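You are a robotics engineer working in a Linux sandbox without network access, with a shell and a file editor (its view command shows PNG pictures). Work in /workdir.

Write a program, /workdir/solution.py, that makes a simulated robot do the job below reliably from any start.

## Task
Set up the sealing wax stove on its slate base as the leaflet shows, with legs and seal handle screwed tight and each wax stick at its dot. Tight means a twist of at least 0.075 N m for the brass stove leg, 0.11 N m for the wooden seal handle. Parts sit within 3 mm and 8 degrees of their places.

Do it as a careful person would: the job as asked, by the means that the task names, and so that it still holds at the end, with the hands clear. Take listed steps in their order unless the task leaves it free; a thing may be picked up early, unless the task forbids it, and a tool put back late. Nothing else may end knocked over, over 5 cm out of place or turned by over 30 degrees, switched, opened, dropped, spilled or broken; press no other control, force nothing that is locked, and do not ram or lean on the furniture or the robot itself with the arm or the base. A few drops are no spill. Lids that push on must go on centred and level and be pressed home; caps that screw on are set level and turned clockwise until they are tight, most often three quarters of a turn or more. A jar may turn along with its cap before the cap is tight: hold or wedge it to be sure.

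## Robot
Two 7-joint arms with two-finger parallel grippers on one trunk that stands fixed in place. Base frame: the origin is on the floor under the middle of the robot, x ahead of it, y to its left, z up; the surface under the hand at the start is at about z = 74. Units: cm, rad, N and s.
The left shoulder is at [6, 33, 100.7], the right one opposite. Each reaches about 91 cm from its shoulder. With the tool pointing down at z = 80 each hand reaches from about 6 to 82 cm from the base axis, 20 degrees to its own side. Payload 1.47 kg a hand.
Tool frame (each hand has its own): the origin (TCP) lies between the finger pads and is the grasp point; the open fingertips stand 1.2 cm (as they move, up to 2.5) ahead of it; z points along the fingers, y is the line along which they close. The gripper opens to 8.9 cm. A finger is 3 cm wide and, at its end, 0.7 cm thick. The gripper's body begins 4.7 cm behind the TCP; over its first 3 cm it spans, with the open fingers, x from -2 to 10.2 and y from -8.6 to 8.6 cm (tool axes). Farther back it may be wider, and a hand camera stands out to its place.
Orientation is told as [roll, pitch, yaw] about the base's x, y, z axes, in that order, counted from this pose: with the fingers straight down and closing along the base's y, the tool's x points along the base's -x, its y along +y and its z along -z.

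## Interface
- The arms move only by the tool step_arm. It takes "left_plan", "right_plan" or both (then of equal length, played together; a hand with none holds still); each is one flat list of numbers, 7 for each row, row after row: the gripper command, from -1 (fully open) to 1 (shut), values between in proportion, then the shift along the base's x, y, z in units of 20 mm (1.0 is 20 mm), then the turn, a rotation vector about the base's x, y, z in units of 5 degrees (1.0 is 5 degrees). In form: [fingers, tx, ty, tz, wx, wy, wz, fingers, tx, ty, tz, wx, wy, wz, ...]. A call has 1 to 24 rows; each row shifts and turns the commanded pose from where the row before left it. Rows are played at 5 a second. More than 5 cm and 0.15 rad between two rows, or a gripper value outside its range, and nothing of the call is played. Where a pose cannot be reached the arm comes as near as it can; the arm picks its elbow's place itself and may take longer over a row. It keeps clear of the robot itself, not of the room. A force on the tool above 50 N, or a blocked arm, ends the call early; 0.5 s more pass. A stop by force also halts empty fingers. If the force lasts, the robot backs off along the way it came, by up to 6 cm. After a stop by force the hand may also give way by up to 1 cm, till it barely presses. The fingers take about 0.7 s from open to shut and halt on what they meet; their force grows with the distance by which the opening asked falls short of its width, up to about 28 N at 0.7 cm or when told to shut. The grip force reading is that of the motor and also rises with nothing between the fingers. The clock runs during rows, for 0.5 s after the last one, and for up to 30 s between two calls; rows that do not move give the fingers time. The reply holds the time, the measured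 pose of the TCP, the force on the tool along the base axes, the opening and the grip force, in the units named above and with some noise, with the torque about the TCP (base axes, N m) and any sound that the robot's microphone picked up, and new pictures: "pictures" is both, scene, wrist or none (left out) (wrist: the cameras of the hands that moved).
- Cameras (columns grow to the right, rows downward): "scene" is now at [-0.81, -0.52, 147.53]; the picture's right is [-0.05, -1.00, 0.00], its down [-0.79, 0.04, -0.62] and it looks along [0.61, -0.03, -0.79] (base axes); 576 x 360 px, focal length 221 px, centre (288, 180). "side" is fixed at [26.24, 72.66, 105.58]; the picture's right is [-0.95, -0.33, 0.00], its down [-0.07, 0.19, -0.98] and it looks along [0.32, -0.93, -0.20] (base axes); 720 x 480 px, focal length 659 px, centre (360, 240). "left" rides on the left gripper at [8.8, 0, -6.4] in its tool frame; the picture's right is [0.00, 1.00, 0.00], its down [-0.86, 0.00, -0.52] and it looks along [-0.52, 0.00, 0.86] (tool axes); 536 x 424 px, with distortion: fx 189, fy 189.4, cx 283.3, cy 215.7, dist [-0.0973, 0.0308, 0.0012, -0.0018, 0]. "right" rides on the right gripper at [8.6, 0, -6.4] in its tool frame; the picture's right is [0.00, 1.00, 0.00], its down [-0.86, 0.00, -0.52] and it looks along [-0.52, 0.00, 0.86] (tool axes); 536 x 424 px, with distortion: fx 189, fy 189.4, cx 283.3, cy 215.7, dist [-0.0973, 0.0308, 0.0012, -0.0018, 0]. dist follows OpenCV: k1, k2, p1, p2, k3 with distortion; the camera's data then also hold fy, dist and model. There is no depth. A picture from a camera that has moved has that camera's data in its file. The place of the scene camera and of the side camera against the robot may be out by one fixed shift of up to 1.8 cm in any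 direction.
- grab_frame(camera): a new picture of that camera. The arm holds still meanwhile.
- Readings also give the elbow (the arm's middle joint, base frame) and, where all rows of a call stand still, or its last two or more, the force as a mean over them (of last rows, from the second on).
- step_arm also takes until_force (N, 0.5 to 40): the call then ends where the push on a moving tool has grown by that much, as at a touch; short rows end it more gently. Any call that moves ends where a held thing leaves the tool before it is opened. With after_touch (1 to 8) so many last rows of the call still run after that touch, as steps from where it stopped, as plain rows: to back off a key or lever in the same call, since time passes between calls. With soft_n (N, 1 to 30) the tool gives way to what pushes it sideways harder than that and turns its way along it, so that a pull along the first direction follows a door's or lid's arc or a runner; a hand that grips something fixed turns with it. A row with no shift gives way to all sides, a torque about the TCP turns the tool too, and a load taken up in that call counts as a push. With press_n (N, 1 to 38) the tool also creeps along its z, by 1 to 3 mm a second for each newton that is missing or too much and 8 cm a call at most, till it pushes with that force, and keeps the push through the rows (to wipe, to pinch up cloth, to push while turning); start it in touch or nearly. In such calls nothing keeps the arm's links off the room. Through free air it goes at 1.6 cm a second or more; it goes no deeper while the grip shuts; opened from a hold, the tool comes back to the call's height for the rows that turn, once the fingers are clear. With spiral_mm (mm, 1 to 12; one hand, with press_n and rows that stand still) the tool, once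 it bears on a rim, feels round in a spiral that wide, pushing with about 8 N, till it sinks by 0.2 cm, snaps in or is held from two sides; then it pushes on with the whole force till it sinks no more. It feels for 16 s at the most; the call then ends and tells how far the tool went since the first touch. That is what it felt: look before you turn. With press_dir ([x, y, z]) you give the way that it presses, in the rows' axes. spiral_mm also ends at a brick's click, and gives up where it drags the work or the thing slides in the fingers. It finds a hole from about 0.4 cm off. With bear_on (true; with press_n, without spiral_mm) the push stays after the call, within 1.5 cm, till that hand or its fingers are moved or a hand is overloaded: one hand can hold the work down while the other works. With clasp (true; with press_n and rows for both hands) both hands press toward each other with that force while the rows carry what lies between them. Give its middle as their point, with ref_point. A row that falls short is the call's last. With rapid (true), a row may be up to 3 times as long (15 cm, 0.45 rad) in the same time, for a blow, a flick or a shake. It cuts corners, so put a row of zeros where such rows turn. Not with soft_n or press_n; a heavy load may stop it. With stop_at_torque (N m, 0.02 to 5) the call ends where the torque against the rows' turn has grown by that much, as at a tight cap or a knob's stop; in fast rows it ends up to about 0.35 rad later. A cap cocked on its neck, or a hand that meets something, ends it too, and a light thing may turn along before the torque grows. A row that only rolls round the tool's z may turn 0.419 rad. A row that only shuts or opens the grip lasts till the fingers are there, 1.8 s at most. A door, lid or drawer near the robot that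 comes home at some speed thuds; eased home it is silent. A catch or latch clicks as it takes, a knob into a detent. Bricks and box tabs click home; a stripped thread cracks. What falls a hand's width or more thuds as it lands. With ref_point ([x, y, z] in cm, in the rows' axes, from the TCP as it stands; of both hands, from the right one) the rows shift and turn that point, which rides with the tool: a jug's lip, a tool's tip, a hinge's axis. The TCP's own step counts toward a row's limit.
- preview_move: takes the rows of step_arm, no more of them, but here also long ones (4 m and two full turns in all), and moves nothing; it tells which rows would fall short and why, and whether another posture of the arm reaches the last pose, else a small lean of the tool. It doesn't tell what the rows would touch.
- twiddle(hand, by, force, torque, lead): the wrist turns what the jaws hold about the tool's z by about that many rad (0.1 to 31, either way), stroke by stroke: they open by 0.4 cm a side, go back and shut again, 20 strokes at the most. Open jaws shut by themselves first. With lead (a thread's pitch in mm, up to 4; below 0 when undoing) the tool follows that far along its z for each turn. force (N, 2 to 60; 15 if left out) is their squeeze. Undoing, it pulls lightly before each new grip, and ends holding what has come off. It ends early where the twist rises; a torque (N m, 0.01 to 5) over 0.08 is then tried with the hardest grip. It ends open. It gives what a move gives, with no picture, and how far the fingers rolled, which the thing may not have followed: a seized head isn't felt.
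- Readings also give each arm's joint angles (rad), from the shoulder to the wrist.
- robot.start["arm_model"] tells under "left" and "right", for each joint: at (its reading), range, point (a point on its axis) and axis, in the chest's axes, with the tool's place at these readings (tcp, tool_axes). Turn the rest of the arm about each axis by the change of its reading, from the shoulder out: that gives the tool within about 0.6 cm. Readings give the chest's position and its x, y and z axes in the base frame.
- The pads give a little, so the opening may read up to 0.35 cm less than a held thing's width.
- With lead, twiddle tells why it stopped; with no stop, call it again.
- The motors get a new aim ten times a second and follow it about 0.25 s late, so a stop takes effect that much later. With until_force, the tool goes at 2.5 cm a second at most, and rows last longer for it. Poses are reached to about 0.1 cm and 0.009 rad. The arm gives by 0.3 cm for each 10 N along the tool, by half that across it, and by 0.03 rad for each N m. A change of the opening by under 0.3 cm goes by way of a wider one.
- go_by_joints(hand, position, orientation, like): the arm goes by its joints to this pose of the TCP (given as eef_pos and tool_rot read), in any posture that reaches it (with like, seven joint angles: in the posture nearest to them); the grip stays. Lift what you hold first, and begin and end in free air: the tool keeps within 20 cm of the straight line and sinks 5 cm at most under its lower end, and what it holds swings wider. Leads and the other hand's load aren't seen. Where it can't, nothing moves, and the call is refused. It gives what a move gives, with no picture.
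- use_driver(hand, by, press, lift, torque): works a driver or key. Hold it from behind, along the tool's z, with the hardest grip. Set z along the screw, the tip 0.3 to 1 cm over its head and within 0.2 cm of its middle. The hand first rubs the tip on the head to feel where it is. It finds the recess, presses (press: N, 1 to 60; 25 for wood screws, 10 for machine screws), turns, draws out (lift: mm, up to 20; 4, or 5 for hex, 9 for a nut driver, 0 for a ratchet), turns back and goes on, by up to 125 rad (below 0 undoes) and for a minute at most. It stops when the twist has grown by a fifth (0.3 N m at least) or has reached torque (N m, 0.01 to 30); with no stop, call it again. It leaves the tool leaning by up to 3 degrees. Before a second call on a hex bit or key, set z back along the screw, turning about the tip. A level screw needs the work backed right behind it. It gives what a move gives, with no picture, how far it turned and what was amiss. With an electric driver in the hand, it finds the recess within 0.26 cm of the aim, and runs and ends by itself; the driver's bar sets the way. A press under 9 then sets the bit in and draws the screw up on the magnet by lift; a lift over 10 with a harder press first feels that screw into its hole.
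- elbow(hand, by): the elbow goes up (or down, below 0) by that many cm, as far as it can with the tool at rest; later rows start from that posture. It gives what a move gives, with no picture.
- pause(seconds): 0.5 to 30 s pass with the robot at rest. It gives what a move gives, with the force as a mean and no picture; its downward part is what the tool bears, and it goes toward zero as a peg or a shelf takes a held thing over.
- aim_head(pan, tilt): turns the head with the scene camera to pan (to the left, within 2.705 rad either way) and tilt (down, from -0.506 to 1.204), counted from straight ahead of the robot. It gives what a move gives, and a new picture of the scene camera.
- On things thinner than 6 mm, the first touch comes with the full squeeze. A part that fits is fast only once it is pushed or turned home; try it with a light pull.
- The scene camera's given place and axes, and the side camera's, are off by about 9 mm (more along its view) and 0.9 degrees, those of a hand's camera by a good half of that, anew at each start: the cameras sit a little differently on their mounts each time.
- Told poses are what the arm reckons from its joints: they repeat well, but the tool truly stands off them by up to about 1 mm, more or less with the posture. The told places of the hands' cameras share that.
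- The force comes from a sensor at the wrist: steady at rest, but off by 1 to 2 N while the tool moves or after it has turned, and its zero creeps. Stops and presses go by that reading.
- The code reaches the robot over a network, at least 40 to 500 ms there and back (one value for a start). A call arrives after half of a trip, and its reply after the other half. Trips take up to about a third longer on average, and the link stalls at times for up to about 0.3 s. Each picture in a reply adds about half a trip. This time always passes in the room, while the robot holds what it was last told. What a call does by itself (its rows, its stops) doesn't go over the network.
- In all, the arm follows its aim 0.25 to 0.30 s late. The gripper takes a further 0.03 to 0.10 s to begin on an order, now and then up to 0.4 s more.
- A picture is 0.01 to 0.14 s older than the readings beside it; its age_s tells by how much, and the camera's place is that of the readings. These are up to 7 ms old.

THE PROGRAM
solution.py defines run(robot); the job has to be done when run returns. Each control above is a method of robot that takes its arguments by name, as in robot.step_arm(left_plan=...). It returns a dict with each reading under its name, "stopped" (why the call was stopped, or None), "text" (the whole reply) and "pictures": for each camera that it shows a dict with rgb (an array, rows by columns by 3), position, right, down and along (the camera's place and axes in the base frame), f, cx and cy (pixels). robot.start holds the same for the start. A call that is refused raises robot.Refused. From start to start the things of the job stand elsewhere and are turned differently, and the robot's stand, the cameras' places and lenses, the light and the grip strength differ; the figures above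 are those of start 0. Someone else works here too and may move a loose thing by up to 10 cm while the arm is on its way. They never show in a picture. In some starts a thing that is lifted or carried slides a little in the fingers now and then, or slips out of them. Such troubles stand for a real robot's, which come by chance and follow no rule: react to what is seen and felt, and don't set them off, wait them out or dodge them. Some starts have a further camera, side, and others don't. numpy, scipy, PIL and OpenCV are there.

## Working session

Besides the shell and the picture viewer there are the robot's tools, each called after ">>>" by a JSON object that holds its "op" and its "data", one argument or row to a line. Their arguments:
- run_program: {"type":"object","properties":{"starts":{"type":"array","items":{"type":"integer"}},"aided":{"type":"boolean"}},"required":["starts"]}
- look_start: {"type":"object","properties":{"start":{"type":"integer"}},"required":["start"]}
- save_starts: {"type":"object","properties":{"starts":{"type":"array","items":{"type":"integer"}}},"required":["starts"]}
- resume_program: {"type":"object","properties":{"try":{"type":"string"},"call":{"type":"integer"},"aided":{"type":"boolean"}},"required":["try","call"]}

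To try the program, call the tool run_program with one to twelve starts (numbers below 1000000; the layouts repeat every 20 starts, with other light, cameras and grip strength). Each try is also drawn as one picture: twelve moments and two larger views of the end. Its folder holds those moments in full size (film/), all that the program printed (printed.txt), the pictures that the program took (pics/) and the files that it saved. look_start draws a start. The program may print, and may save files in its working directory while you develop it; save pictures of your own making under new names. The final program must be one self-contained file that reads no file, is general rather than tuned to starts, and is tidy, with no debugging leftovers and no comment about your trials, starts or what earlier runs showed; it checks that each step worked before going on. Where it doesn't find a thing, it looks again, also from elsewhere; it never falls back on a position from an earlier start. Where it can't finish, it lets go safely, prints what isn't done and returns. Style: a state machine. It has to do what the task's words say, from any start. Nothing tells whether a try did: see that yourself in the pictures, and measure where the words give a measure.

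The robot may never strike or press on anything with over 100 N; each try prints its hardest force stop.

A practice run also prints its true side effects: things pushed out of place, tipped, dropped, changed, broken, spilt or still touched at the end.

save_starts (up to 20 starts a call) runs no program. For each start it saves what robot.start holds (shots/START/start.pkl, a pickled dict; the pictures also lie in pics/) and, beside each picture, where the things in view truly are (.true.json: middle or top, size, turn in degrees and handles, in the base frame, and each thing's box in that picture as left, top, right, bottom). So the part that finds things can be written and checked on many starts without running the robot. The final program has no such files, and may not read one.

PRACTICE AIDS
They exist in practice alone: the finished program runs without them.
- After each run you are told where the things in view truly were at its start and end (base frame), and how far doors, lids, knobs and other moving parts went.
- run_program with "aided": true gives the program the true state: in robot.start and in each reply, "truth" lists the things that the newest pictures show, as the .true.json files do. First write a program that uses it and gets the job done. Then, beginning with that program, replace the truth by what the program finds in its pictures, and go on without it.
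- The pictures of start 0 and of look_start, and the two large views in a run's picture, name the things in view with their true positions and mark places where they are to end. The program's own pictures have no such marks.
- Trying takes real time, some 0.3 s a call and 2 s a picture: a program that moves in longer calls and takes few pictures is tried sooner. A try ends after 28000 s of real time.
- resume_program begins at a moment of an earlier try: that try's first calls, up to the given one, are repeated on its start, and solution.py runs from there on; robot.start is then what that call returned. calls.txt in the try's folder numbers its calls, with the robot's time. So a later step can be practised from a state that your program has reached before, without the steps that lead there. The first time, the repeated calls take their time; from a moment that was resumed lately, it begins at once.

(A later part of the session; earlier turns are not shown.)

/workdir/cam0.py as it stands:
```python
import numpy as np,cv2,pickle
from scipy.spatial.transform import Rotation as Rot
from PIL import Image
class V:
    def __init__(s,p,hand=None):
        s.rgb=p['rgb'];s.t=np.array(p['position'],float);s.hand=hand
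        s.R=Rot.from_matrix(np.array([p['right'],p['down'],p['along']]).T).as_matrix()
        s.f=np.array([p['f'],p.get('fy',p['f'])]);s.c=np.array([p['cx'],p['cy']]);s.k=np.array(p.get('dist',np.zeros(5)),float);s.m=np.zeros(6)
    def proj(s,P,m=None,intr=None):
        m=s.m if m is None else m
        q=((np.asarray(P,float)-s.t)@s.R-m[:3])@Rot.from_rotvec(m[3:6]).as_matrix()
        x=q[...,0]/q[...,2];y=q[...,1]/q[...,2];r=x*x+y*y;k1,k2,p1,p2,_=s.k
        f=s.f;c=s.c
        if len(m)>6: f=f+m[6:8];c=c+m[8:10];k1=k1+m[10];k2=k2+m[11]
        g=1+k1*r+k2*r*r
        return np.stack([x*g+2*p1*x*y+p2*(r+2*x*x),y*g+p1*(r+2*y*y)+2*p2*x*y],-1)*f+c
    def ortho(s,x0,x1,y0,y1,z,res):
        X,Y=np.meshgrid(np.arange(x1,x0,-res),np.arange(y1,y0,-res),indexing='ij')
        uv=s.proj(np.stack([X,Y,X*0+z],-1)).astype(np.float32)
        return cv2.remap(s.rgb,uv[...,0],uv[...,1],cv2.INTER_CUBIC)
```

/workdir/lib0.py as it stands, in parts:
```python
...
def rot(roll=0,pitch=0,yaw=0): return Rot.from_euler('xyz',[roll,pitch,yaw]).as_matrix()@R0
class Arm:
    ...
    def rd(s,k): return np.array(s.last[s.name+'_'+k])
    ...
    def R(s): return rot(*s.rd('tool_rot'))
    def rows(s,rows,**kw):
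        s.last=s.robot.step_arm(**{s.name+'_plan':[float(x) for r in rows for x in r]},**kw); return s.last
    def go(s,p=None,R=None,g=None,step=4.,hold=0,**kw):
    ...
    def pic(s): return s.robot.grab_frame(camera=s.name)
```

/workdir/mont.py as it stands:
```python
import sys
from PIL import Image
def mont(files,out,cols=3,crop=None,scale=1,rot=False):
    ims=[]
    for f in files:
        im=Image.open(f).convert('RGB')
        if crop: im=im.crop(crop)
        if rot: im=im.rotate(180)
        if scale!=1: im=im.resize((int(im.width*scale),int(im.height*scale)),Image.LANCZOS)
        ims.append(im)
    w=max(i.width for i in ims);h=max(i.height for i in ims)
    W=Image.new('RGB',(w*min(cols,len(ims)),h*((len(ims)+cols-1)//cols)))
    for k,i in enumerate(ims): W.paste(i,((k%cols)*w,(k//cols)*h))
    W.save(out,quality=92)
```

View /workdir/v/a.jpg

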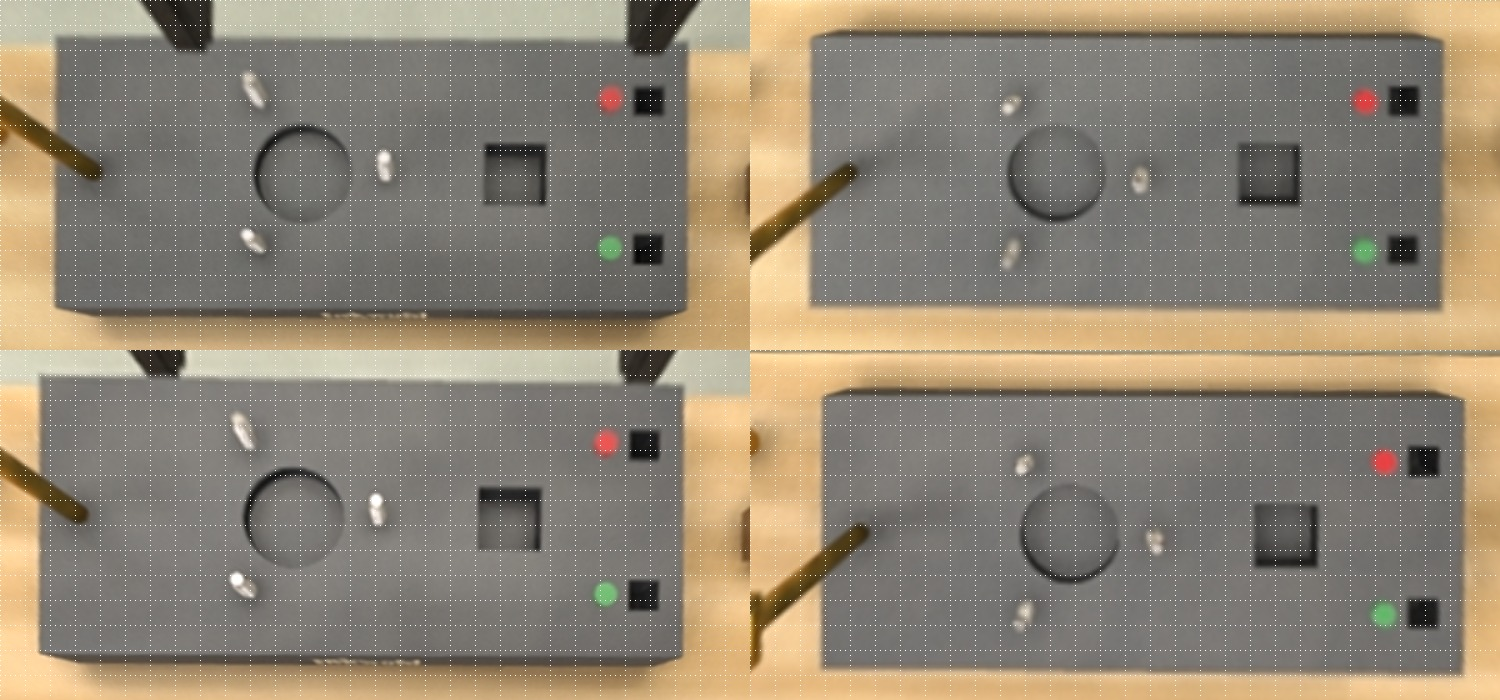

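```bash
cd /workdir; cat > ba0.py <<'E'
from cam0 import *
from scipy.optimize import least_squares
from scipy.ndimage import map_coordinates,gaussian_filter1d
import sys
np.set_printoptions(precision=3,suppress=True,linewidth=160)
D=pickle.load(open('runs/004_start2/data.pkl','rb'))
vs=[V(p,h) for t,h,r,p in D if t=='slate']
names='hx hy ry rr py ph dy dx dr qy qx qh'.split()
g0=np.array([5.5,12.8,2.8,1.95,-5.8,1.25,-9.65,3,.5,-11.2,3,.6])
def rect(cx,cy,hx,hy,n):
    t=np.linspace(-.7,.7,n);o=np.ones(n);P=[];N=[]
    for sx,sy in((1,0),(-1,0),(0,1),(0,-1)):
        P.append(np.c_[cx+(sx*hx*o if sx else t*hx),cy+(sy*hy*o if sy else t*hy),0*o]);N.append(np.c_[sx*o,sy*o,0*o])
    return np.vstack(P),np.vstack(N)
def circ(cx,cy,r,n):
    a=np.arange(n)*2*np.pi/n;N=np.c_[np.cos(a),np.sin(a),0*a];return N*r+[cx,cy,0],N
def model(g):
    hx,hy,ry,rr,py,ph,dy,dx,dr,qy,qx,qh=g
    L=[rect(0,0,hx,hy,20),circ(0,ry,rr,24),rect(0,py,ph,ph,5),circ(dx,dy,dr,10),circ(-dx,dy,dr,10),rect(qx,qy,qh,qh,3),rect(-qx,qy,qh,qh,3)]
    return np.vstack([l[0] for l in L]),np.vstack([l[1] for l in L]),np.concatenate([[i]*len(l[0]) for i,l in enumerate(L)])
def W(s,P): return Rot.from_rotvec([0,0,s[3]]).apply(P)+s[:3]
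NM=int(sys.argv[1])
for hand in('left','right'):
  x=np.r_[57.7,-12,77.1,0,g0,np.zeros(NM)]
  vv=[v for v in vs if v.hand==hand]
  for it,rng in enumerate((9,6,4,2.5,2,2)):
    P,N,K=model(x[4:16]);obs=[]
    for v in vv:
        Pw=W(x,P);uv=v.proj(Pw,x[16:]);T=np.cross(N,[0,0,1]);t=v.proj(Pw+.01*T,x[16:])-uv;n=np.c_[-t[:,1],t[:,0]];n/=np.linalg.norm(n,axis=1)[:,None]
        d=Pw-v.t;d/=np.linalg.norm(d,axis=1)[:,None]
        ok=(uv[:,0]>10)&(uv[:,0]<526)&(uv[:,1]>10)&(uv[:,1]<245)&(((d*N).sum(1)>np.where(K==0,0,.3))|(K>2))
        if it<2: ok&=K==0
        s=np.arange(-rng-2,rng+2.01,.25);q=uv[:,None]+s[None,:,None]*n[:,None]
        c=cv2.remap(v.rgb.astype(np.float32),q[...,0].astype(np.float32),q[...,1].astype(np.float32),cv2.INTER_CUBIC)
        gm=np.linalg.norm(gaussian_filter1d(c,2.5,axis=1,order=1),axis=2);j=gm[:,8:-8].argmax(1)+8;i=np.arange(len(j))
        a,b,cc=gm[i,j-1],gm[i,j],gm[i,j+1];ok&=(b>=a)&(b>=cc)&(b>2)
        off=s[j]+.25*.5*(a-cc)/(a-2*b+cc-1e-9)
        obs.append((ok,(uv+off[:,None]*n)[ok],n[ok]))
    def res(x,split=False):
        Pw=W(x,model(x[4:16])[0])
        r=[((v.proj(Pw[ok],x[16:])-q)*n).sum(1) for v,(ok,q,n) in zip(vv,obs)]
        if split: return r
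        return np.r_[np.concatenate(r),(x[4:16]-g0)*(100 if it<3 else .1),x[16:19],x[19:22]*50,x[22:]*(1000 if it<3 else .01)]
    x=least_squares(res,x,loss='cauchy' if it>1 else 'soft_l1',f_scale=.4,x_scale='jac').x
  print(hand,x[:4],dict(zip(names,x[4:16].round(3).tolist())),x[16:19],np.degrees(x[19:22]),x[22:])
  print([(len(r),round(float(np.median(abs(r))*1.48),2)) for r in res(x,True)])
  np.save(f'mount2_{hand}.npy',x[16:22])
E
python3 ba0.py 12; python3 ba0.py 6
```

```text
left [ 57.761 -11.923  76.953  -0.005] {'hx': 5.506, 'hy': 12.861, 'ry': 2.816, 'rr': 1.98, 'py': -5.85, 'ph': 1.227, 'dy': -9.69, 'dx': 3.021, 'dr': 0.459, 'qy': -11.249, 'qx': 3.033, 'qh': 0.595} [-0.118 -0.172 -0.079] [ 0.134 -0.216 -0.061] [-1.153 -1.147 -0.98  -1.464  0.005 -0.005]
[(114, 0.16), (95, 0.2), (49, 0.23), (120, 0.23), (38, 0.27), (94, 0.28), (107, 0.37), (95, 0.25), (121, 0.19), (76, 0.17), (58, 0.25)]
right [ 57.653 -12.053  77.122   0.002] {'hx': 5.454, 'hy': 12.743, 'ry': 2.786, 'rr': 1.971, 'py': -5.74, 'ph': 1.234, 'dy': -9.588, 'dx': 2.974, 'dr': 0.451, 'qy': -11.134, 'qx': 2.996, 'qh': 0.6} [-0.308 -0.264 -0.005] [-0.481 -0.528 -0.604] [ 0.519  0.179  0.123  1.762 -0.013  0.005]
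[(114, 0.21), (84, 0.23), (43, 0.27), (120, 0.26), (35, 0.15), (67, 0.19), (59, 0.21), (71, 0.23), (120, 0.13), (94, 0.21), (107, 0.22)]
left [ 57.759 -11.927  77.055  -0.004] {'hx': 5.468, 'hy': 12.778, 'ry': 2.801, 'rr': 1.963, 'py': -5.818, 'ph': 1.214, 'dy': -9.635, 'dx': 3.005, 'dr': 0.456, 'qy': -11.18, 'qx': 3.016, 'qh': 0.591} [-0.078 -0.088 -0.165] [-0.18  -0.041 -0.104] []
[(114, 0.17), (94, 0.29), (49, 0.25), (120, 0.18), (38, 0.24), (94, 0.27), (107, 0.47), (95, 0.35), (121, 0.15), (76, 0.18), (58, 0.26)]
right [ 57.655 -12.052  77.028   0.002] {'hx': 5.494, 'hy': 12.806, 'ry': 2.811, 'rr': 1.98, 'py': -5.786, 'ph': 1.239, 'dy': -9.649, 'dx': 2.991, 'dr': 0.452, 'qy': -11.196, 'qx': 3.011, 'qh': 0.602} [-0.324 -0.357 -0.05 ] [-0.084 -0.528 -0.583] []
[(114, 0.22), (84, 0.28), (43, 0.21), (120, 0.28), (35, 0.11), (67, 0.2), (59, 0.18), (72, 0.26), (120, 0.12), (94, 0.19), (107, 0.25)]
```

```bash
cd /workdir
python3 -c "
import pickle
for s in (9,14,17,3,4):
    p=pickle.load(open(f'shots/{s}/start.pkl','rb'))['pictures']['side'];print(s,p['position'],p['along'],p['f'])
"
cat lib0.py > solution.py; cat >> solution.py <<'E'
def run(robot):
    L,Rt=Arm(robot,'left'),Arm(robot,'right')
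    T={}
    tr=robot.start['truth']
    for t in (tr['things'] if isinstance(tr,dict) else tr): T[t['name']]=t
    sc=robot.start['pictures']['side']; C=np.array(sc['position']); al=np.array(sc['along']); h=np.r_[al[:2],0]; h/=np.linalg.norm(h)
    az=np.arctan2(h[1],h[0])
    data=[]
    def snap(tag,cams=('side',)):
        for c in cams:
            r=robot.grab_frame(camera=c); data.append((tag,c,{k:v for k,v in L.last.items() if k not in('pictures','text','truth')},r['pictures'][c]))
        print(tag,L.p,L.rd('tool_rot'),L.rd('gripper_width'),L.rd('grasp_force'))
    Rt.go([35,-55,106])
    show=C+h*24
    def pick(name,z,yaw,xy=None,dz=0,w=0.3):
        c=np.array(T[name]['centre']); xy=c[:2] if xy is None else xy
        L.go([*xy,95],rot(0,0,yaw),g=w); L.go([*xy,z+1]); L.go([*xy,z],rot(0,0,yaw)); L.go(g=1,hold=3); snap(name+' grip',('left',))
        L.go([*xy,95]); L.go(show+[0,0,dz],rot(0,0,az+np.pi)); snap(name,('side','left'))
        L.go(show+[0,0,dz],rot(0,0,az+1.5*np.pi)); snap(name)
        L.go(show+[0,0,dz],rot(0,-.7,az+np.pi)); snap(name)
        L.go([*xy,95],rot(0,0,yaw)); L.go([*xy,z+2]); L.go([*xy,z],until_force=4); L.go(g=w,hold=2); L.go([*xy,95])
    if T['melting spoon']['centre'][1]>0:
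        c=np.array(T['melting spoon']['centre'])
        pick('melting spoon',77.65,np.pi/2,c[:2]+[0,-2],1,.4)
        for g in (-1,-.5,0,.5,.75,1):
            L.go([37,18,79],rot(0,0,np.pi/2),g=g,hold=4)
            r=L.go([37,18,75.8],step=.14,until_force=3); print('touch',g,L.rd('gripper_width'),L.p,L.rd('ft_force'))
            r=L.rows([[g]+[0]*6]*2); print('   still',L.p,L.rd('ft_force'))
            L.go([37,18,79])
        L.go([37,18,100])
        for g in (-1,0,.6,1):
            L.go(C+h*32+[0,0,-7],rot(0,0,az+np.pi),g=g,hold=4); snap('grip')
        L.go(C+h*32+[0,0,-7],rot(0,0,az+1.5*np.pi),g=.6,hold=4); snap('grip')
        L.go(C+h*50+[0,0,-14],rot(0,0,az+1.5*np.pi),g=.6,hold=4); snap('grip')
    else:
        pick('brass stove leg',81.3,np.pi/2,dz=2)
        pick('wooden seal handle',82,np.pi/2,dz=2,w=0)
        pick('square brass seal',77.1,np.radians(60),dz=2,w=0)
        pick('unlit tea light',77.1,np.pi/2,dz=2,w=-.3)
        pick('copper trivet',77.1,np.radians(58),dz=2,w=-.3)
    pickle.dump(data,open('data.pkl','wb'))
E
```

```text
9 [  1.91  68.56 119.17] [ 0.5246 -0.7731 -0.3566] 659.4
14 [ 11.05  71.79 105.65] [ 0.4776 -0.8413 -0.2531] 659.4
17 [ 30.39  76.18 127.17] [ 0.1812 -0.8584 -0.48  ] 629.6
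3 [ -0.82  65.64 112.15] [ 0.5567 -0.7742 -0.3011] 650.7
4 [ 18.12  76.02 114.4 ] [ 0.2312 -0.9122 -0.3383] 659.4
```

```bash
cd /workdir; python3 - <<'E'
s=open('solution.py').read()
s=s.replace("show=C+h*24","show=C+al*26-np.array(sc['down'])*2\n    Rs=Rot.from_matrix(np.array([sc['along'],sc['right'],sc['down']]).T).as_matrix(); Rs2=Rs@Rot.from_rotvec([0,0,-np.pi/2]).as_matrix(); Rs3=Rs@Rot.from_rotvec([0,-.6,0]).as_matrix()")
s=s.replace("show+[0,0,dz]","show").replace("rot(0,0,az+np.pi)","Rs").replace("rot(0,0,az+1.5*np.pi)","Rs2").replace("rot(0,-.7,az+np.pi)","Rs3")
s=s.replace("C+h*32+[0,0,-7]","C+al*36+Rs[:,2]*6").replace("C+h*50+[0,0,-14]","C+al*55+Rs[:,2]*13")
open('solution.py','w').write(s)
E
```

```text
(no output)
```

>>> {"op": "run_program", "data": {
  "starts": [9,17],
  "aided": true
}}

```text
start 9: the program ran to its end; ended at 93 s after 56 calls; force stops 0; side effects: none; picture: runs/005_start9/film.png
truly, at the start (base frame, cm): unlit tea light middle [61.4, 18.6, 75.3], turned 17.0 degrees; copper trivet middle [58.4, 29.1, 74.6], turned -13.0 degrees; melting spoon middle [40.2, 7.3, 75.7], turned 89.0 degrees; square brass seal middle [32.5, -22.6, 75.3], turned 131.0 degrees; red wax stick middle [53.2, -25.0, 78.8], turned -90.0 degrees; green wax stick middle [53.2, -32.0, 78.8], turned -90.0 degrees; brass stove leg middle [55.7, 10.5, 78.0], turned -90.0 degrees; brass stove leg middle [55.7, 15.5, 78.0], turned -90.0 degrees; brass stove leg middle [55.7, 20.5, 78.0], turned -90.0 degrees; wooden seal handle middle [49.5, -28.9, 78.4], turned -80.0 degrees; wax stove board middle [47.2, -7.0, 75.3], turned -90.0 degrees; slate stove base middle [52.7, -7.0, 79.4], turned -90.0 degrees; wax stove leaflet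 middle [74.2, -7.0, 87.3], turned -90.0 degrees
truly, at the end (base frame, cm): unlit tea light middle [61.5, 18.6, 75.3], turned 17.0 degrees; copper trivet middle [58.4, 29.1, 74.6], turned -13.0 degrees; melting spoon middle [40.1, 7.3, 75.7], turned 90.0 degrees; square brass seal middle [32.5, -22.6, 75.3], turned 131.0 degrees; red wax stick middle [53.2, -25.0, 78.8], turned -90.0 degrees; green wax stick middle [53.2, -32.0, 78.8], turned -90.0 degrees; brass stove leg middle [55.7, 10.5, 78.0], turned -90.0 degrees; brass stove leg middle [55.7, 15.5, 78.0], turned -90.0 degrees; brass stove leg middle [55.7, 20.5, 78.0], turned -90.0 degrees; wooden seal handle middle [49.5, -28.9, 78.4], turned -80.0 degrees; wax stove board middle [47.2, -7.0, 75.3], turned -90.0 degrees
melting spoon grip [40.22  5.31 77.63] [-0.005  0.     1.576] 0.99 27.6
melting spoon [ 15.94  47.74 111.71] [-2.000e-03 -3.580e-01  2.162e+00] 0.99 27.3
melting spoon [ 16.02  47.92 111.78] [-0.361 -0.009 -2.541] 0.99 28.6
melting spoon [ 15.89  47.98 111.8 ] [ 0.    -0.964  2.171] 0.99 28.3
stopped stopped in row 21 (left hand): the force on the tool changed by as much as was asked; the commanded pose now lies on the row's line, as far along as the tool got
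touch -1 8.89 [37.05 17.9  76.33] [0. 0. 0.]
   still [37.04 17.9  76.33] [ 0.2 -0.1  0.1]
stopped stopped in row 16 (left hand): the force on the tool changed by as much as was asked; the commanded pose now lies on the row's line, as far along as the tool got
touch -0.5 6.69 [37.04 17.91 77.07] [ 0.  -0.1  0.4]
   still [37.04 17.91 77.07] [0.2 0.  0. ]
stopped stopped in row 13 (left hand): the force on the tool changed by as much as was asked; the commanded pose now lies on the row's line, as far along as the tool got
touch 0 4.4 [37.09 18.   77.48] [-0.4 -0.3  0.7]
   still [37.1  18.   77.48] [-0.2 -0.2  0.7]
stopped stopped in row 12 (left hand): the force on the tool changed by as much as was asked; the commanded pose now lies on the row's line, as far along as the tool got
touch 0.5 2.2 [37.01 17.97 77.64] [-0.5  0.5  0.7]
   still [37.02 17.97 77.64] [-0.4  0.2  0.4]
stopped stopped in row 13 (left hand): the force on the tool changed by as much as was asked; the commanded pose now lies on the row's line, as far along as the tool got
touch 0.75 1.08 [36.98 17.98 77.62] [0.  0.1 0.1]
   still [36.98 17.98 77.62] [0.  0.3 0.1]
stopped stopped in row 13 (left hand): the force on the tool changed by as much as was asked; the commanded pose now lies on the row's line, as far along as the tool got
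touch 1 0.0 [37.1  17.96 77.53] [-0.1  0.1  0.8]
   still [37.1  17.96 77.53] [0.  0.  0.4]
grip [ 19.71  42.43 100.72] [ 0.007 -0.361  2.164] 8.89 0.1
grip [ 19.6   42.53 100.74] [-2.000e-03 -3.650e-01  2.168e+00] 4.4 0.0
grip [ 19.59  42.53 100.74] [-2.000e-03 -3.650e-01  2.168e+00] 1.8 0.0
grip [ 19.59  42.53 100.74] [-2.000e-03 -3.650e-01  2.168e+00] 0.0 21.9
grip [ 19.59  42.48 100.72] [-3.590e-01 -2.000e-03 -2.552e+00] 1.8 0.2
grip [28.15 29.83 87.42] [-3.630e-01  2.000e-03 -2.541e+00] 1.8 0.0

start 17: the program ran to its end; ended at 151 s after 91 calls; force stops 0; side effects: none; picture: runs/005_start17/film.png
truly, at the start (base frame, cm): unlit tea light middle [27.3, 11.9, 74.7], turned 57.0 degrees; copper trivet middle [61.1, 26.1, 74.6], turned 58.0 degrees; melting spoon middle [54.5, -33.5, 74.8], turned 67.0 degrees; square brass seal middle [27.3, -17.8, 75.3], turned 60.0 degrees; red wax stick middle [48.2, -20.0, 78.8], turned -90.0 degrees; green wax stick middle [48.2, -27.0, 78.8], turned -90.0 degrees; brass stove leg middle [50.7, 15.5, 78.0], turned -90.0 degrees; brass stove leg middle [50.7, 20.5, 78.0], turned -90.0 degrees; brass stove leg middle [50.7, 25.5, 78.0], turned -90.0 degrees; wooden seal handle middle [33.5, -22.3, 78.4], turned 150.0 degrees; wax stove leaflet middle [69.2, -2.0, 87.3], turned -90.0 degrees; slate stove base middle [47.7, -2.0, 79.4], turned -90.0 degrees; wax stove board middle [42.2, -2.0, 75.3], turned -90.0 degrees
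truly, at the end (base frame, cm): unlit tea light middle [27.3, 12.0, 74.7], turned 57.0 degrees; copper trivet middle [69.9, 29.7, 74.6], turned 59.0 degrees; melting spoon middle [54.5, -33.5, 74.8], turned 67.0 degrees; square brass seal middle [27.2, -17.8, 75.3], turned 60.0 degrees; red wax stick middle [48.2, -20.0, 78.8], turned -90.0 degrees; green wax stick middle [48.2, -27.0, 78.8], turned -90.0 degrees; brass stove leg middle [50.7, 15.5, 78.0], turned -90.0 degrees; brass stove leg middle [50.7, 20.5, 78.0], turned -90.0 degrees; brass stove leg middle [50.7, 25.5, 78.0], turned -90.0 degrees; wooden seal handle middle [33.4, -22.2, 78.4], turned 151.0 degrees; wax stove leaflet middle [69.2, -2.0, 87.3], turned -90.0 degrees; slate stove base middle [47.7, -2.0, 79.4], turned -90.0 degrees; wax stove board middle [42.2, -2.0, 75.3], turned -90.0 degrees
stopped stopped in row 10 (right hand): the arm was blocked (forearm on something outside); the commanded pose is now the measured one
brass stove leg grip [50.72 25.55 81.37] [-0.003 -0.002  1.573] 1.44 28.3
brass stove leg [ 35.44  52.96 116.45] [ 0.002 -0.496  1.782] 1.44 28.0
brass stove leg [ 35.32  52.93 116.43] [-4.990e-01 -2.000e-03 -2.938e+00] 1.44 27.9
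brass stove leg [ 35.36  52.91 116.48] [-0.014 -1.105  1.786] 1.44 27.6
stopped stopped in row 1 (left hand): the force on the tool changed by as much as was asked; the commanded pose now lies on the row's line, as far along as the tool got
wooden seal handle grip [ 33.58 -22.36  82.08] [-0.007  0.002  1.566] 2.44 28.2
wooden seal handle [ 35.35  52.82 116.51] [ 0.002 -0.501  1.779] 2.44 27.8
wooden seal handle [ 35.28  53.06 116.38] [-5.030e-01  2.000e-03 -2.936e+00] 2.44 27.7
wooden seal handle [ 35.26  52.92 116.49] [-0.002 -1.108  1.782] 2.44 28.1
stopped stopped in row 1 (left hand): the force on the tool changed by as much as was asked; the commanded pose now lies on the row's line, as far along as the tool got
square brass seal grip [ 27.59 -18.03  77.57] [-0.014  0.002  1.05 ] 2.4 27.9
square brass seal [ 35.31  52.86 116.36] [ 0.003 -0.498  1.777] 2.4 28.0
square brass seal [ 35.34  53.05 116.53] [-0.501  0.004 -2.932] 2.4 27.9
square brass seal [ 35.41  52.85 116.44] [ 0.005 -1.108  1.78 ] 2.4 28.8
stopped stopped in row 1 (left hand): the force on the tool changed by as much as was asked; the commanded pose now lies on the row's line, as far along as the tool got
unlit tea light grip [27.73 11.66 77.49] [-0.012  0.     1.573] 3.8 27.8
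unlit tea light [ 35.33  52.82 116.45] [-0.003 -0.497  1.784] 3.8 27.1
unlit tea light [ 35.34  53.01 116.42] [-5.040e-01  2.000e-03 -2.935e+00] 3.8 27.6
unlit tea light [ 35.38  52.86 116.42] [-0.012 -1.106  1.789] 3.8 27.6
stopped stopped in row 1 (left hand): the force on the tool changed by as much as was asked; the commanded pose now lies on the row's line, as far along as the tool got
copper trivet grip [61.07 26.18 77.09] [ 0.005 -0.002  1.016] 0.0 22.3
copper trivet [ 35.36  52.92 116.45] [-0.003 -0.501  1.782] 0.0 22.9
copper trivet [ 35.3   52.92 116.44] [-5.010e-01  2.000e-03 -2.939e+00] 0.0 22.5
copper trivet [ 35.33  52.87 116.43] [ 0.01  -1.106  1.768] 0.0 22.4
```

```bash
cd /workdir; cat > prof.py <<'E'
from cam0 import *
from lib0 import rot
def plane(p,r,axes,u0,u1,w0,w1,res):
    v=V(p);R=rot(*r['left_tool_rot']);t=np.array(r['left_eef_pos'])
    Wv,U=np.meshgrid(np.arange(w0,w1,res),np.arange(u0,u1,res),indexing='ij')
    P=t+U[...,None]*v.R[:,0]+Wv[...,None]*v.R[:,1]
    uv=v.proj(P).astype(np.float32);a=cv2.remap(v.rgb,uv[...,0],uv[...,1],cv2.INTER_CUBIC)
    a=(255*(a/255.)**.7).astype(np.uint8)
    n=int(round(1/res));a[::n,::5]=(0,255,255);a[::5,::n]=(0,255,255);return a
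if __name__=='__main__':
    A=[d for d in pickle.load(open('runs/005_start17/data.pkl','rb')) if d[1]=='side']
    B=[d for d in pickle.load(open('runs/005_start9/data.pkl','rb')) if d[1]=='side']
    r1=np.hstack([plane(A[i][3],A[i][2],0,-2,2,-1,8,.02) for i in (0,2,3,5,6,8,9,11)])
    r2=np.hstack([plane(B[i][3],B[i][2],0,-8,8,-2,6,.02) for i in (1,2)])
    Image.fromarray(np.vstack([r1,r2])).save('v/a.jpg',quality=92)
    r1=np.hstack([plane(B[i][3],B[i][2],0,-11,11,-13,4,.04) for i in (3,4,5)])
    r2=np.hstack([plane(B[6][3],B[6][2],0,-11,11,-13,4,.04),plane(B[7][3],B[7][2],0,-14,8,-13,4,.04),plane(B[8][3],B[8][2],0,-22,22,-30,4,.08)])
    Image.fromarray(np.vstack([r1,r2])).save('v/b.jpg',quality=92)
E
python3 prof.py; python3 -c "
from mont import *
mont([f'shots/{s}/pics/000_scene.png' for s in (17,1,2,10,11,16,7,12,5)],'v/c.jpg',3,scale=.8)"
```

```text
(no output)
```

View /workdir/v/a.jpg

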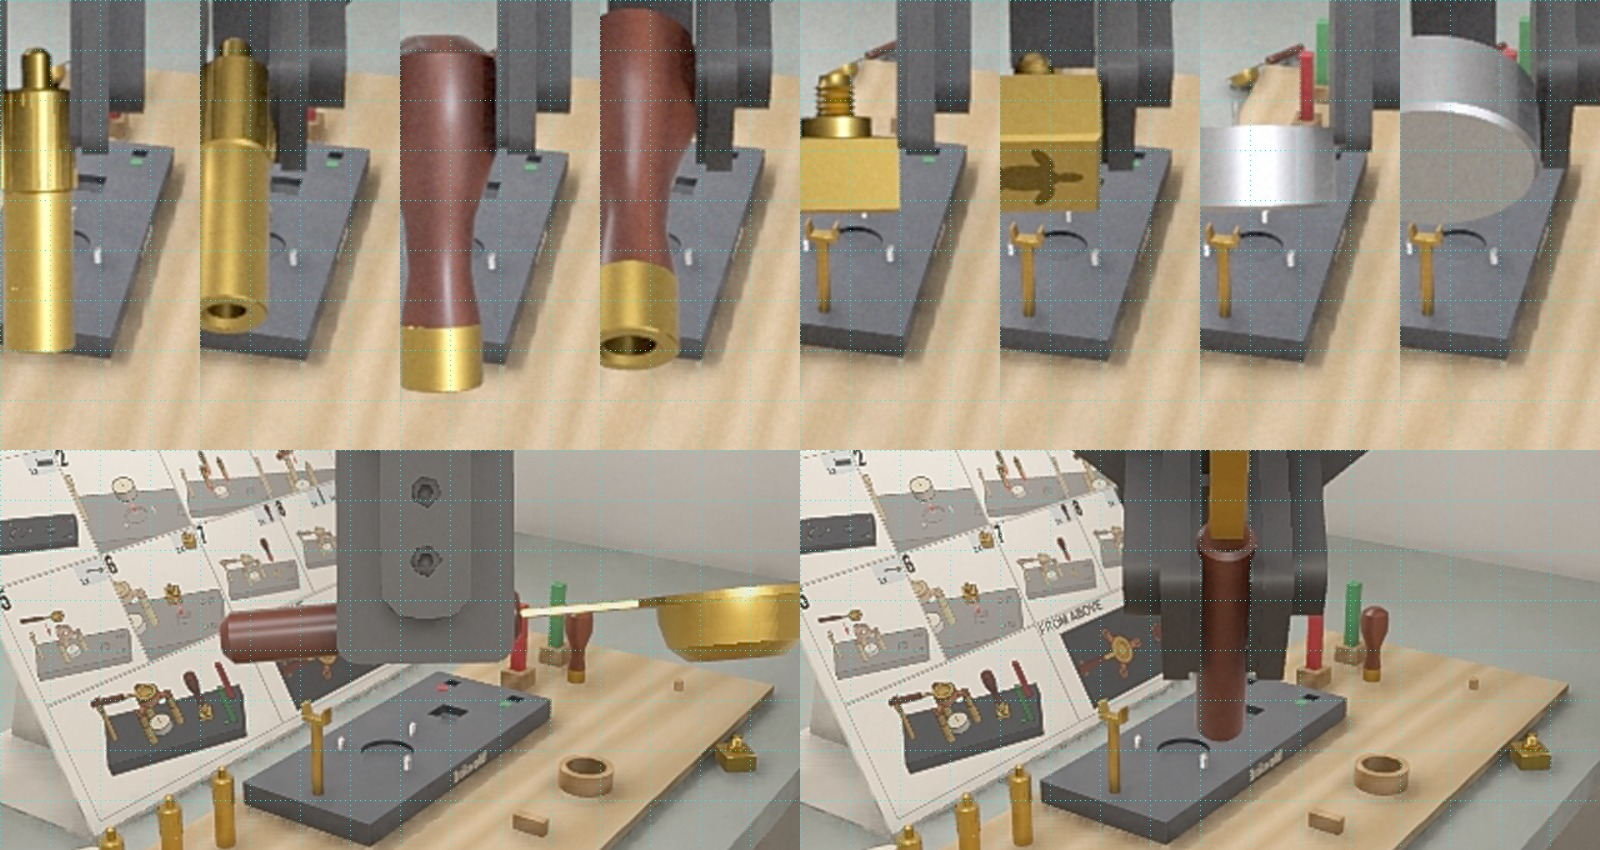

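View /workdir/v/b.jpg

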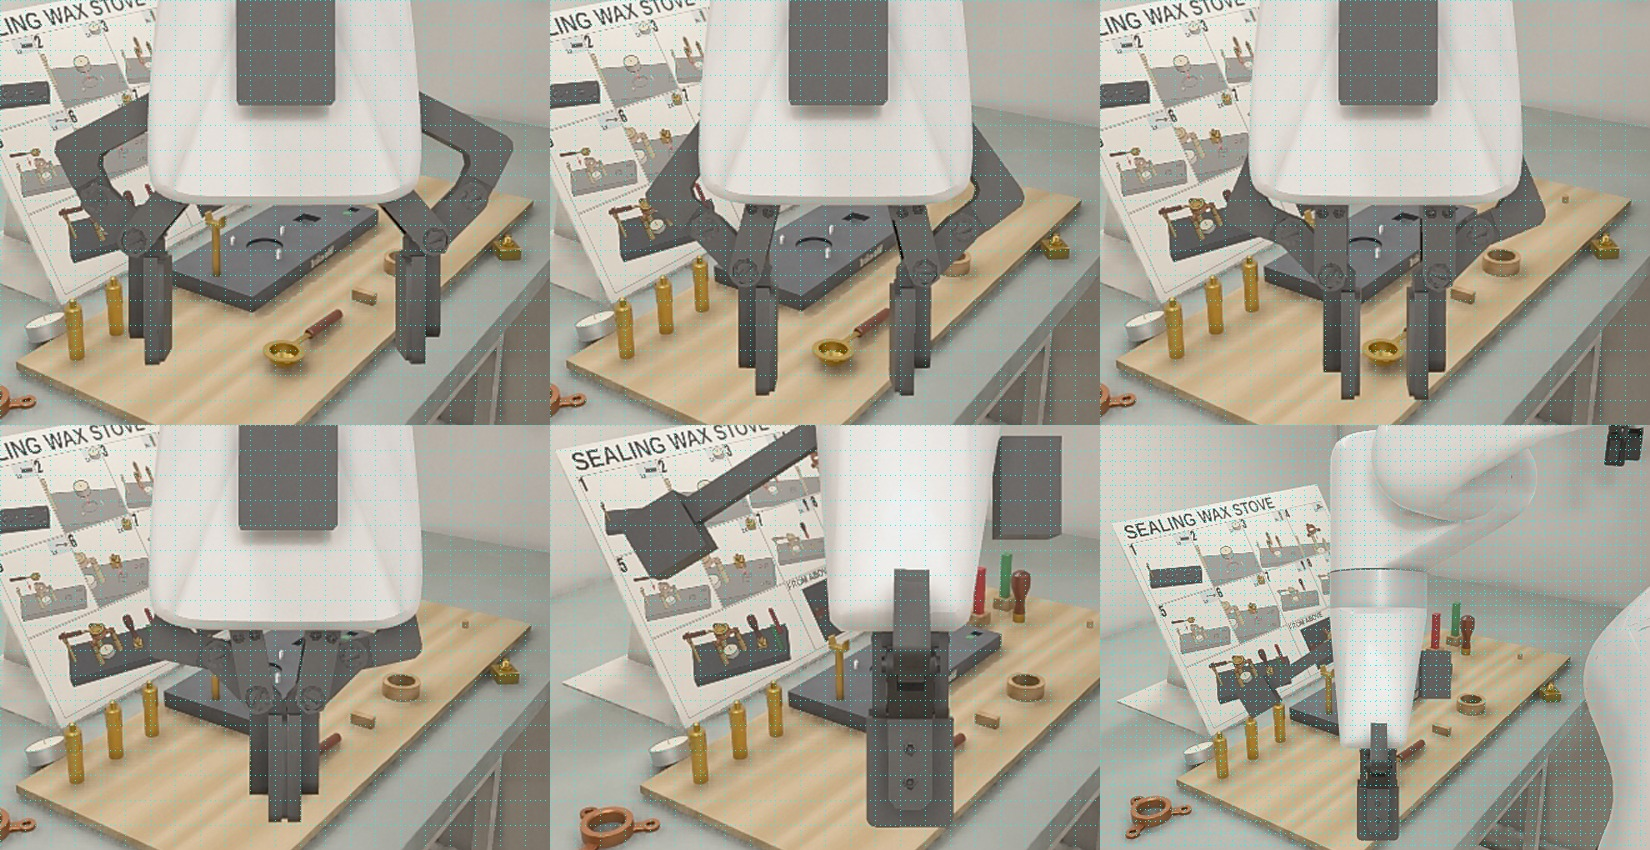

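View /workdir/v/c.jpg

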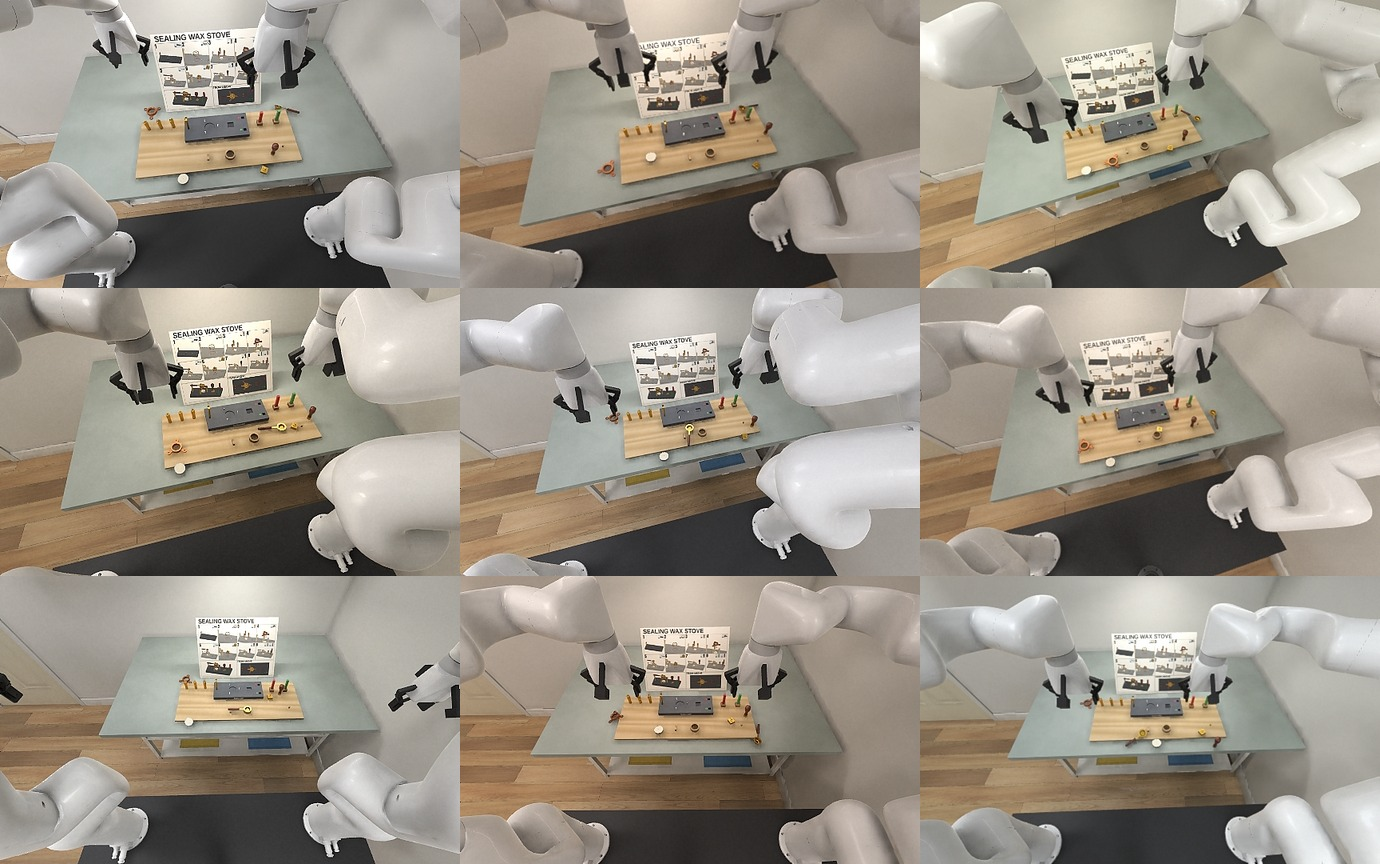

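```bash
cd /workdir
mkdir -p src; cat > kin.py <<'E'
import numpy as np
from scipy.spatial.transform import Rotation as Rot
import cv2
def turn(v): return cv2.Rodrigues(np.asarray(v,float))[0]
def rotvec(R): return Rot.from_matrix(R).as_rotvec()
class Kin:
    def __init__(s,start,name):
        m=start['arm_model'][name];o=np.array(start['chest position']);A=np.array(start['chest axes'])
        s.at=np.array(m['at']);s.lim=np.array(m['range']);s.pt=np.array(m['point'])@A+o;s.ax=np.array(m['axis'])@A
        s.ax/=np.linalg.norm(s.ax,axis=1)[:,None]
        s.tcp=np.array(m['tcp'])@A+o;s.R=Rot.from_matrix((np.array(m['tool_axes'])@A).T).as_matrix()
    def fk(s,q):
        R=np.eye(3);t=np.zeros(3);P=[];A=[]
        for p,a,d in zip(s.pt,s.ax,q-s.at):
            P.append(R@p+t);A.append(R@a);Q=turn(a*d);t=t+R@(p-Q@p);R=R@Q
        return R@s.tcp+t,R@s.R,np.array(P),np.array(A)
    def ik(s,p,R):
        d=p-20*R[:,2]-s.pt[0];az=np.arctan2(d[1],d[0])
        q=np.array([az*s.ax[0,2],0.1,0,2,0,1,0.])
        _,R1,_,A=s.fk(q);q[6]=np.arctan2(np.cross(R1[:,0],R[:,0])@A[6]+np.cross(R1[:,1],R[:,1])@A[6],R1[:,0]@R[:,0]+R1[:,1]@R[:,1])
        use=[0,1,3,4,5,6]
        for _ in range(30):
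            p1,R1,P,A=s.fk(q);e=np.r_[(p-p1)/30,rotvec(R@R1.T)]
            if np.linalg.norm(e)<1e-3:
                q[6]=(q[6]+np.pi)%(2*np.pi)-np.pi;return q
            J=np.c_[np.cross(A,p1-P)/30,A].T[:,use];dq=np.linalg.solve(J.T@J+1e-4*np.eye(6),J.T@e)
            q[use]+=dq*min(1,.5/abs(dq).max())
E
python3 -c "
from kin import *;from lib0 import rot;import pickle
np.set_printoptions(precision=2,suppress=True)
st=pickle.load(open('shots/2/start.pkl','rb'))
D=pickle.load(open('runs/004_start2/data.pkl','rb'))
for t,h,r,p in D[::9]:
    k=Kin(st,h);f=k.fk(np.array(r[h+'_joint angles']));print(f[0]-r[h+'_eef_pos'],np.array(r[h+'_joint angles']),k.ik(np.array(r[h+'_eef_pos']),rot(*r[h+'_tool_rot'])))
k=Kin(st,'left')
for x in (70,74,76,77,78,79.4): print(x,[k.ik(np.array([x,21.8,z]),rot(0,pt,2)) for z,pt in ((77,0),(90,0),(77,-.15))])
for s in range(20):
    m=pickle.load(open(f'shots/{s}/start.pkl','rb'))['arm_model']
    if s in(0,5,7,8,12,17,18): print(np.array(m['left']['at']),np.array(m['right']['at']))
"
cat lib0.py kin.py > lib1.py; cat >> lib1.py <<'E'
np.set_printoptions(precision=2,suppress=True,linewidth=200)
def note(r): return ' / '.join(l for l in r['text'].split('\n') if not l.startswith(('left_','right_','chest','head','truth')))
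class Arm2(Arm):
    def __init__(s,robot,name):
        super().__init__(robot,name);s.k=Kin(robot.start,name)
    def jump(s,p,yaw):
        q=s.k.ik(np.array(p,float),rot(0,0,yaw))
        s.last=s.robot.go_by_joints(hand=s.name,position=[float(x) for x in p],orientation=[0,0,float((yaw+np.pi)%(2*np.pi)-np.pi)],like=q.tolist())
    def fine(s,p,R,v=False):
        for i in range(5):
            s.go(p,R); e=s.p-p
            if v: print('  fine',e,np.degrees(rotvec(s.R@R.T)))
            if np.linalg.norm(e[:2])<.02: break
    def say(s,tag): print(tag,s.p,np.degrees(s.rd('tool_rot')).round(1),'F',s.rd('ft_force'),s.rd('ft_torque'),'w',s.rd('gripper_width'),note(s.last))
    def still(s,n=2,**kw): return s.rows([[s.g]+[0]*6]*n,**kw)
def G(w): return 1-w/4.43
E
cat lib1.py > solution.py; cat >> solution.py <<'E'
def run(robot):
    L,Rt=Arm2(robot,'left'),Arm2(robot,'right')
    B=np.array([47.2,-2,0]); S=B+[5.5,0,77.07]; C=S+[0,2.8,0]; rad=np.radians
    Rt.jump([35,-40,103],rad(-90)); Rt.say('park'); print(Rt.rd('joint angles'))
    def pick(a,p,yaw,w):
        p=np.array(p,float); a.jump([*p[:2],92],yaw); a.go(p+[0,0,3],rot(0,0,yaw),g=G(w)); a.fine(p,rot(0,0,yaw)); a.go(g=1); a.say('grip'); a.go([*p[:2],93],step=1.5)
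    def put(a,p,yaw,above,v=False):
        p=np.array(p,float); a.go([*p[:2],93],rot(0,0,yaw)); a.go(p+[0,0,above+1]); a.fine(p+[0,0,above],rot(0,0,yaw),v); a.pic()
        a.go(a.p-[0,0,above+.2],step=.15,until_force=3); a.say(f'touch {p}')
    def leave(a,w):
        a.go(g=G(w)); a.go([*a.p[:2],92],step=2,pictures='wrist')
    pick(L,[32.6,-6.7,76.9],rad(0),5); put(L,C+[0,0,2.9-.5],rad(0),1,True); L.still(2,press_n=6,spiral_mm=3); L.say('spiral'); leave(L,4.4)
    for i,(a,off) in enumerate(((30,0),(150,.1),(270,.2))):
        pick(L,B+[8.5,17.5+5*i,80.6],rad(90),3)
        put(L,C+[3.4*np.cos(rad(a))+off,3.4*np.sin(rad(a)),5.53],rad(140),1.5,i==0)
        if i: L.still(2,press_n=6,spiral_mm=3); L.say('spiral')
        for k in range(3):
            L.last=robot.twiddle(hand='left',by=15,force=20,torque=.11,lead=1.0); L.say('twiddle')
            if L.last['stopped'] or 'twist' in L.last['text']: break
        leave(L,2.6)
    pick(L,[49.1,18.9,78.1],rad(-26+90),5); L.pic(); L.go([49.1,18.9,78.15],step=1); leave(L,5)
    L.jump([35,35,103],rad(90))
    pick(Rt,[40,-15,78.2],rad(-107),4); put(Rt,S+[0,-5.8,3.13-.5],rad(-90),1); Rt.still(2,press_n=6,spiral_mm=3); Rt.say('spiral'); leave(Rt,3.4)
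    pick(Rt,[36.3,-26.7,81.8],rad(-90),4); put(Rt,S+[0,-5.8,6.73+1.7-.6],rad(-150),1.6); Rt.still(2,press_n=6,spiral_mm=3); Rt.say('spiral')
    for k in range(3):
        Rt.last=robot.twiddle(hand='right',by=15,force=20,torque=.16,lead=1.25); Rt.say('twiddle')
        if Rt.last['stopped'] or 'twist' in Rt.last['text']: break
    leave(Rt,3.6)
    for y,x in ((-18,3),(-25,-3)):
        pick(Rt,B+[6,y,82.5],rad(-90),3); put(Rt,S+[x,-11.2,7.43-1.6],rad(-90),2.2); Rt.still(2,press_n=6,spiral_mm=3); Rt.say('spiral'); leave(Rt,2.4)
E
```

```text
[-0.02  0.01 -0.06] [ 0.92  0.76 -0.3   1.03  0.21  1.38 -2.49] [ 0.75  0.74  0.    1.03 -0.    1.37 -2.39]
[ 0.01 -0.03 -0.03] [ 1.08  1.01 -0.79  0.93  0.65  1.41  1.25] [0.72 0.88 0.   0.96 0.   1.3  1.5 ]
[-0.    0.02 -0.04] [ 2.71 -1.14 -1.72  2.03 -1.23  1.25 -1.28] [ 0.75  0.35  0.    2.13  0.01  0.66 -2.05]
[ 0.02 -0.02 -0.  ] [ 2.62 -0.93 -1.83  1.55 -0.68  1.56 -2.28] [ 0.37  0.45  0.    1.6   0.11  1.37 -2.81]
[ 0.02 -0.04 -0.01] [ 1.52 -0.82 -1.31  2.59 -0.94  1.07  1.25] [ 0.19 -0.22  0.    2.66 -0.    0.7   0.54]
[ 0.07 -0.09 -0.  ] [ 1.79 -0.79 -1.82  1.99 -0.88  1.11  2.28] [-0.22  0.27  0.    2.05 -0.    0.82  1.69]
70 [array([ 0.17,  0.84,  0.  ,  1.38, -0.  ,  0.92, -0.97]), array([ 0.17,  0.69,  0.  ,  1.26, -0.  ,  1.2 , -0.97]), array([ 0.21,  0.93,  0.  ,  1.21, -0.14,  1.09, -0.86])]
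74 [array([ 0.16,  1.02,  0.  ,  1.07, -0.  ,  1.06, -0.98]), array([ 0.16,  0.9 ,  0.  ,  0.9 , -0.  ,  1.35, -0.98]), array([ 0.2 ,  1.15,  0.  ,  0.81, -0.13,  1.27, -0.9 ])]
76 [array([ 0.16,  1.14,  0.  ,  0.84, -0.  ,  1.16, -0.98]), array([ 0.16,  1.13,  0.  ,  0.48, -0.  ,  1.53, -0.98]), None]
77 [array([ 0.16,  1.23,  0.  ,  0.67, -0.  ,  1.24, -0.99]), None, None]
78 [None, None, None]
79.4 [None, None, None]
[ 0.7  -0.2  -0.23  2.05 -0.05  1.29 -2.65] [ 1.4  -0.56 -0.82  2.1  -0.4   1.45 -2.42]
[ 0.68 -0.32 -0.27  2.15 -0.08  1.3  -2.69] [ 1.66 -0.61 -1.1   2.13 -0.55  1.35 -2.37]
[-0.94 -0.26  0.14  1.94  0.04  1.46  2.33] [-0.88 -0.26  0.14  2.19  0.04  1.21  2.38]
[ 0.57 -0.26 -0.41  2.13 -0.11  1.26 -2.94] [-0.9  -0.28  0.27  1.99  0.07  1.42  2.5 ]
[ 0.65 -0.38 -0.27  2.11 -0.1   1.39 -2.72] [ 1.47 -0.47 -0.87  2.09 -0.37  1.38 -2.41]
[-0.48  0.38  0.77  1.58 -0.27  1.29 -2.81] [ 1.13 -0.51 -0.44  2.08 -0.21  1.53 -2.4 ]
[-0.96 -0.27  0.13  1.97  0.03  1.43  2.31] [ 1.42 -0.53 -0.83  2.07 -0.38  1.45 -2.43]
```

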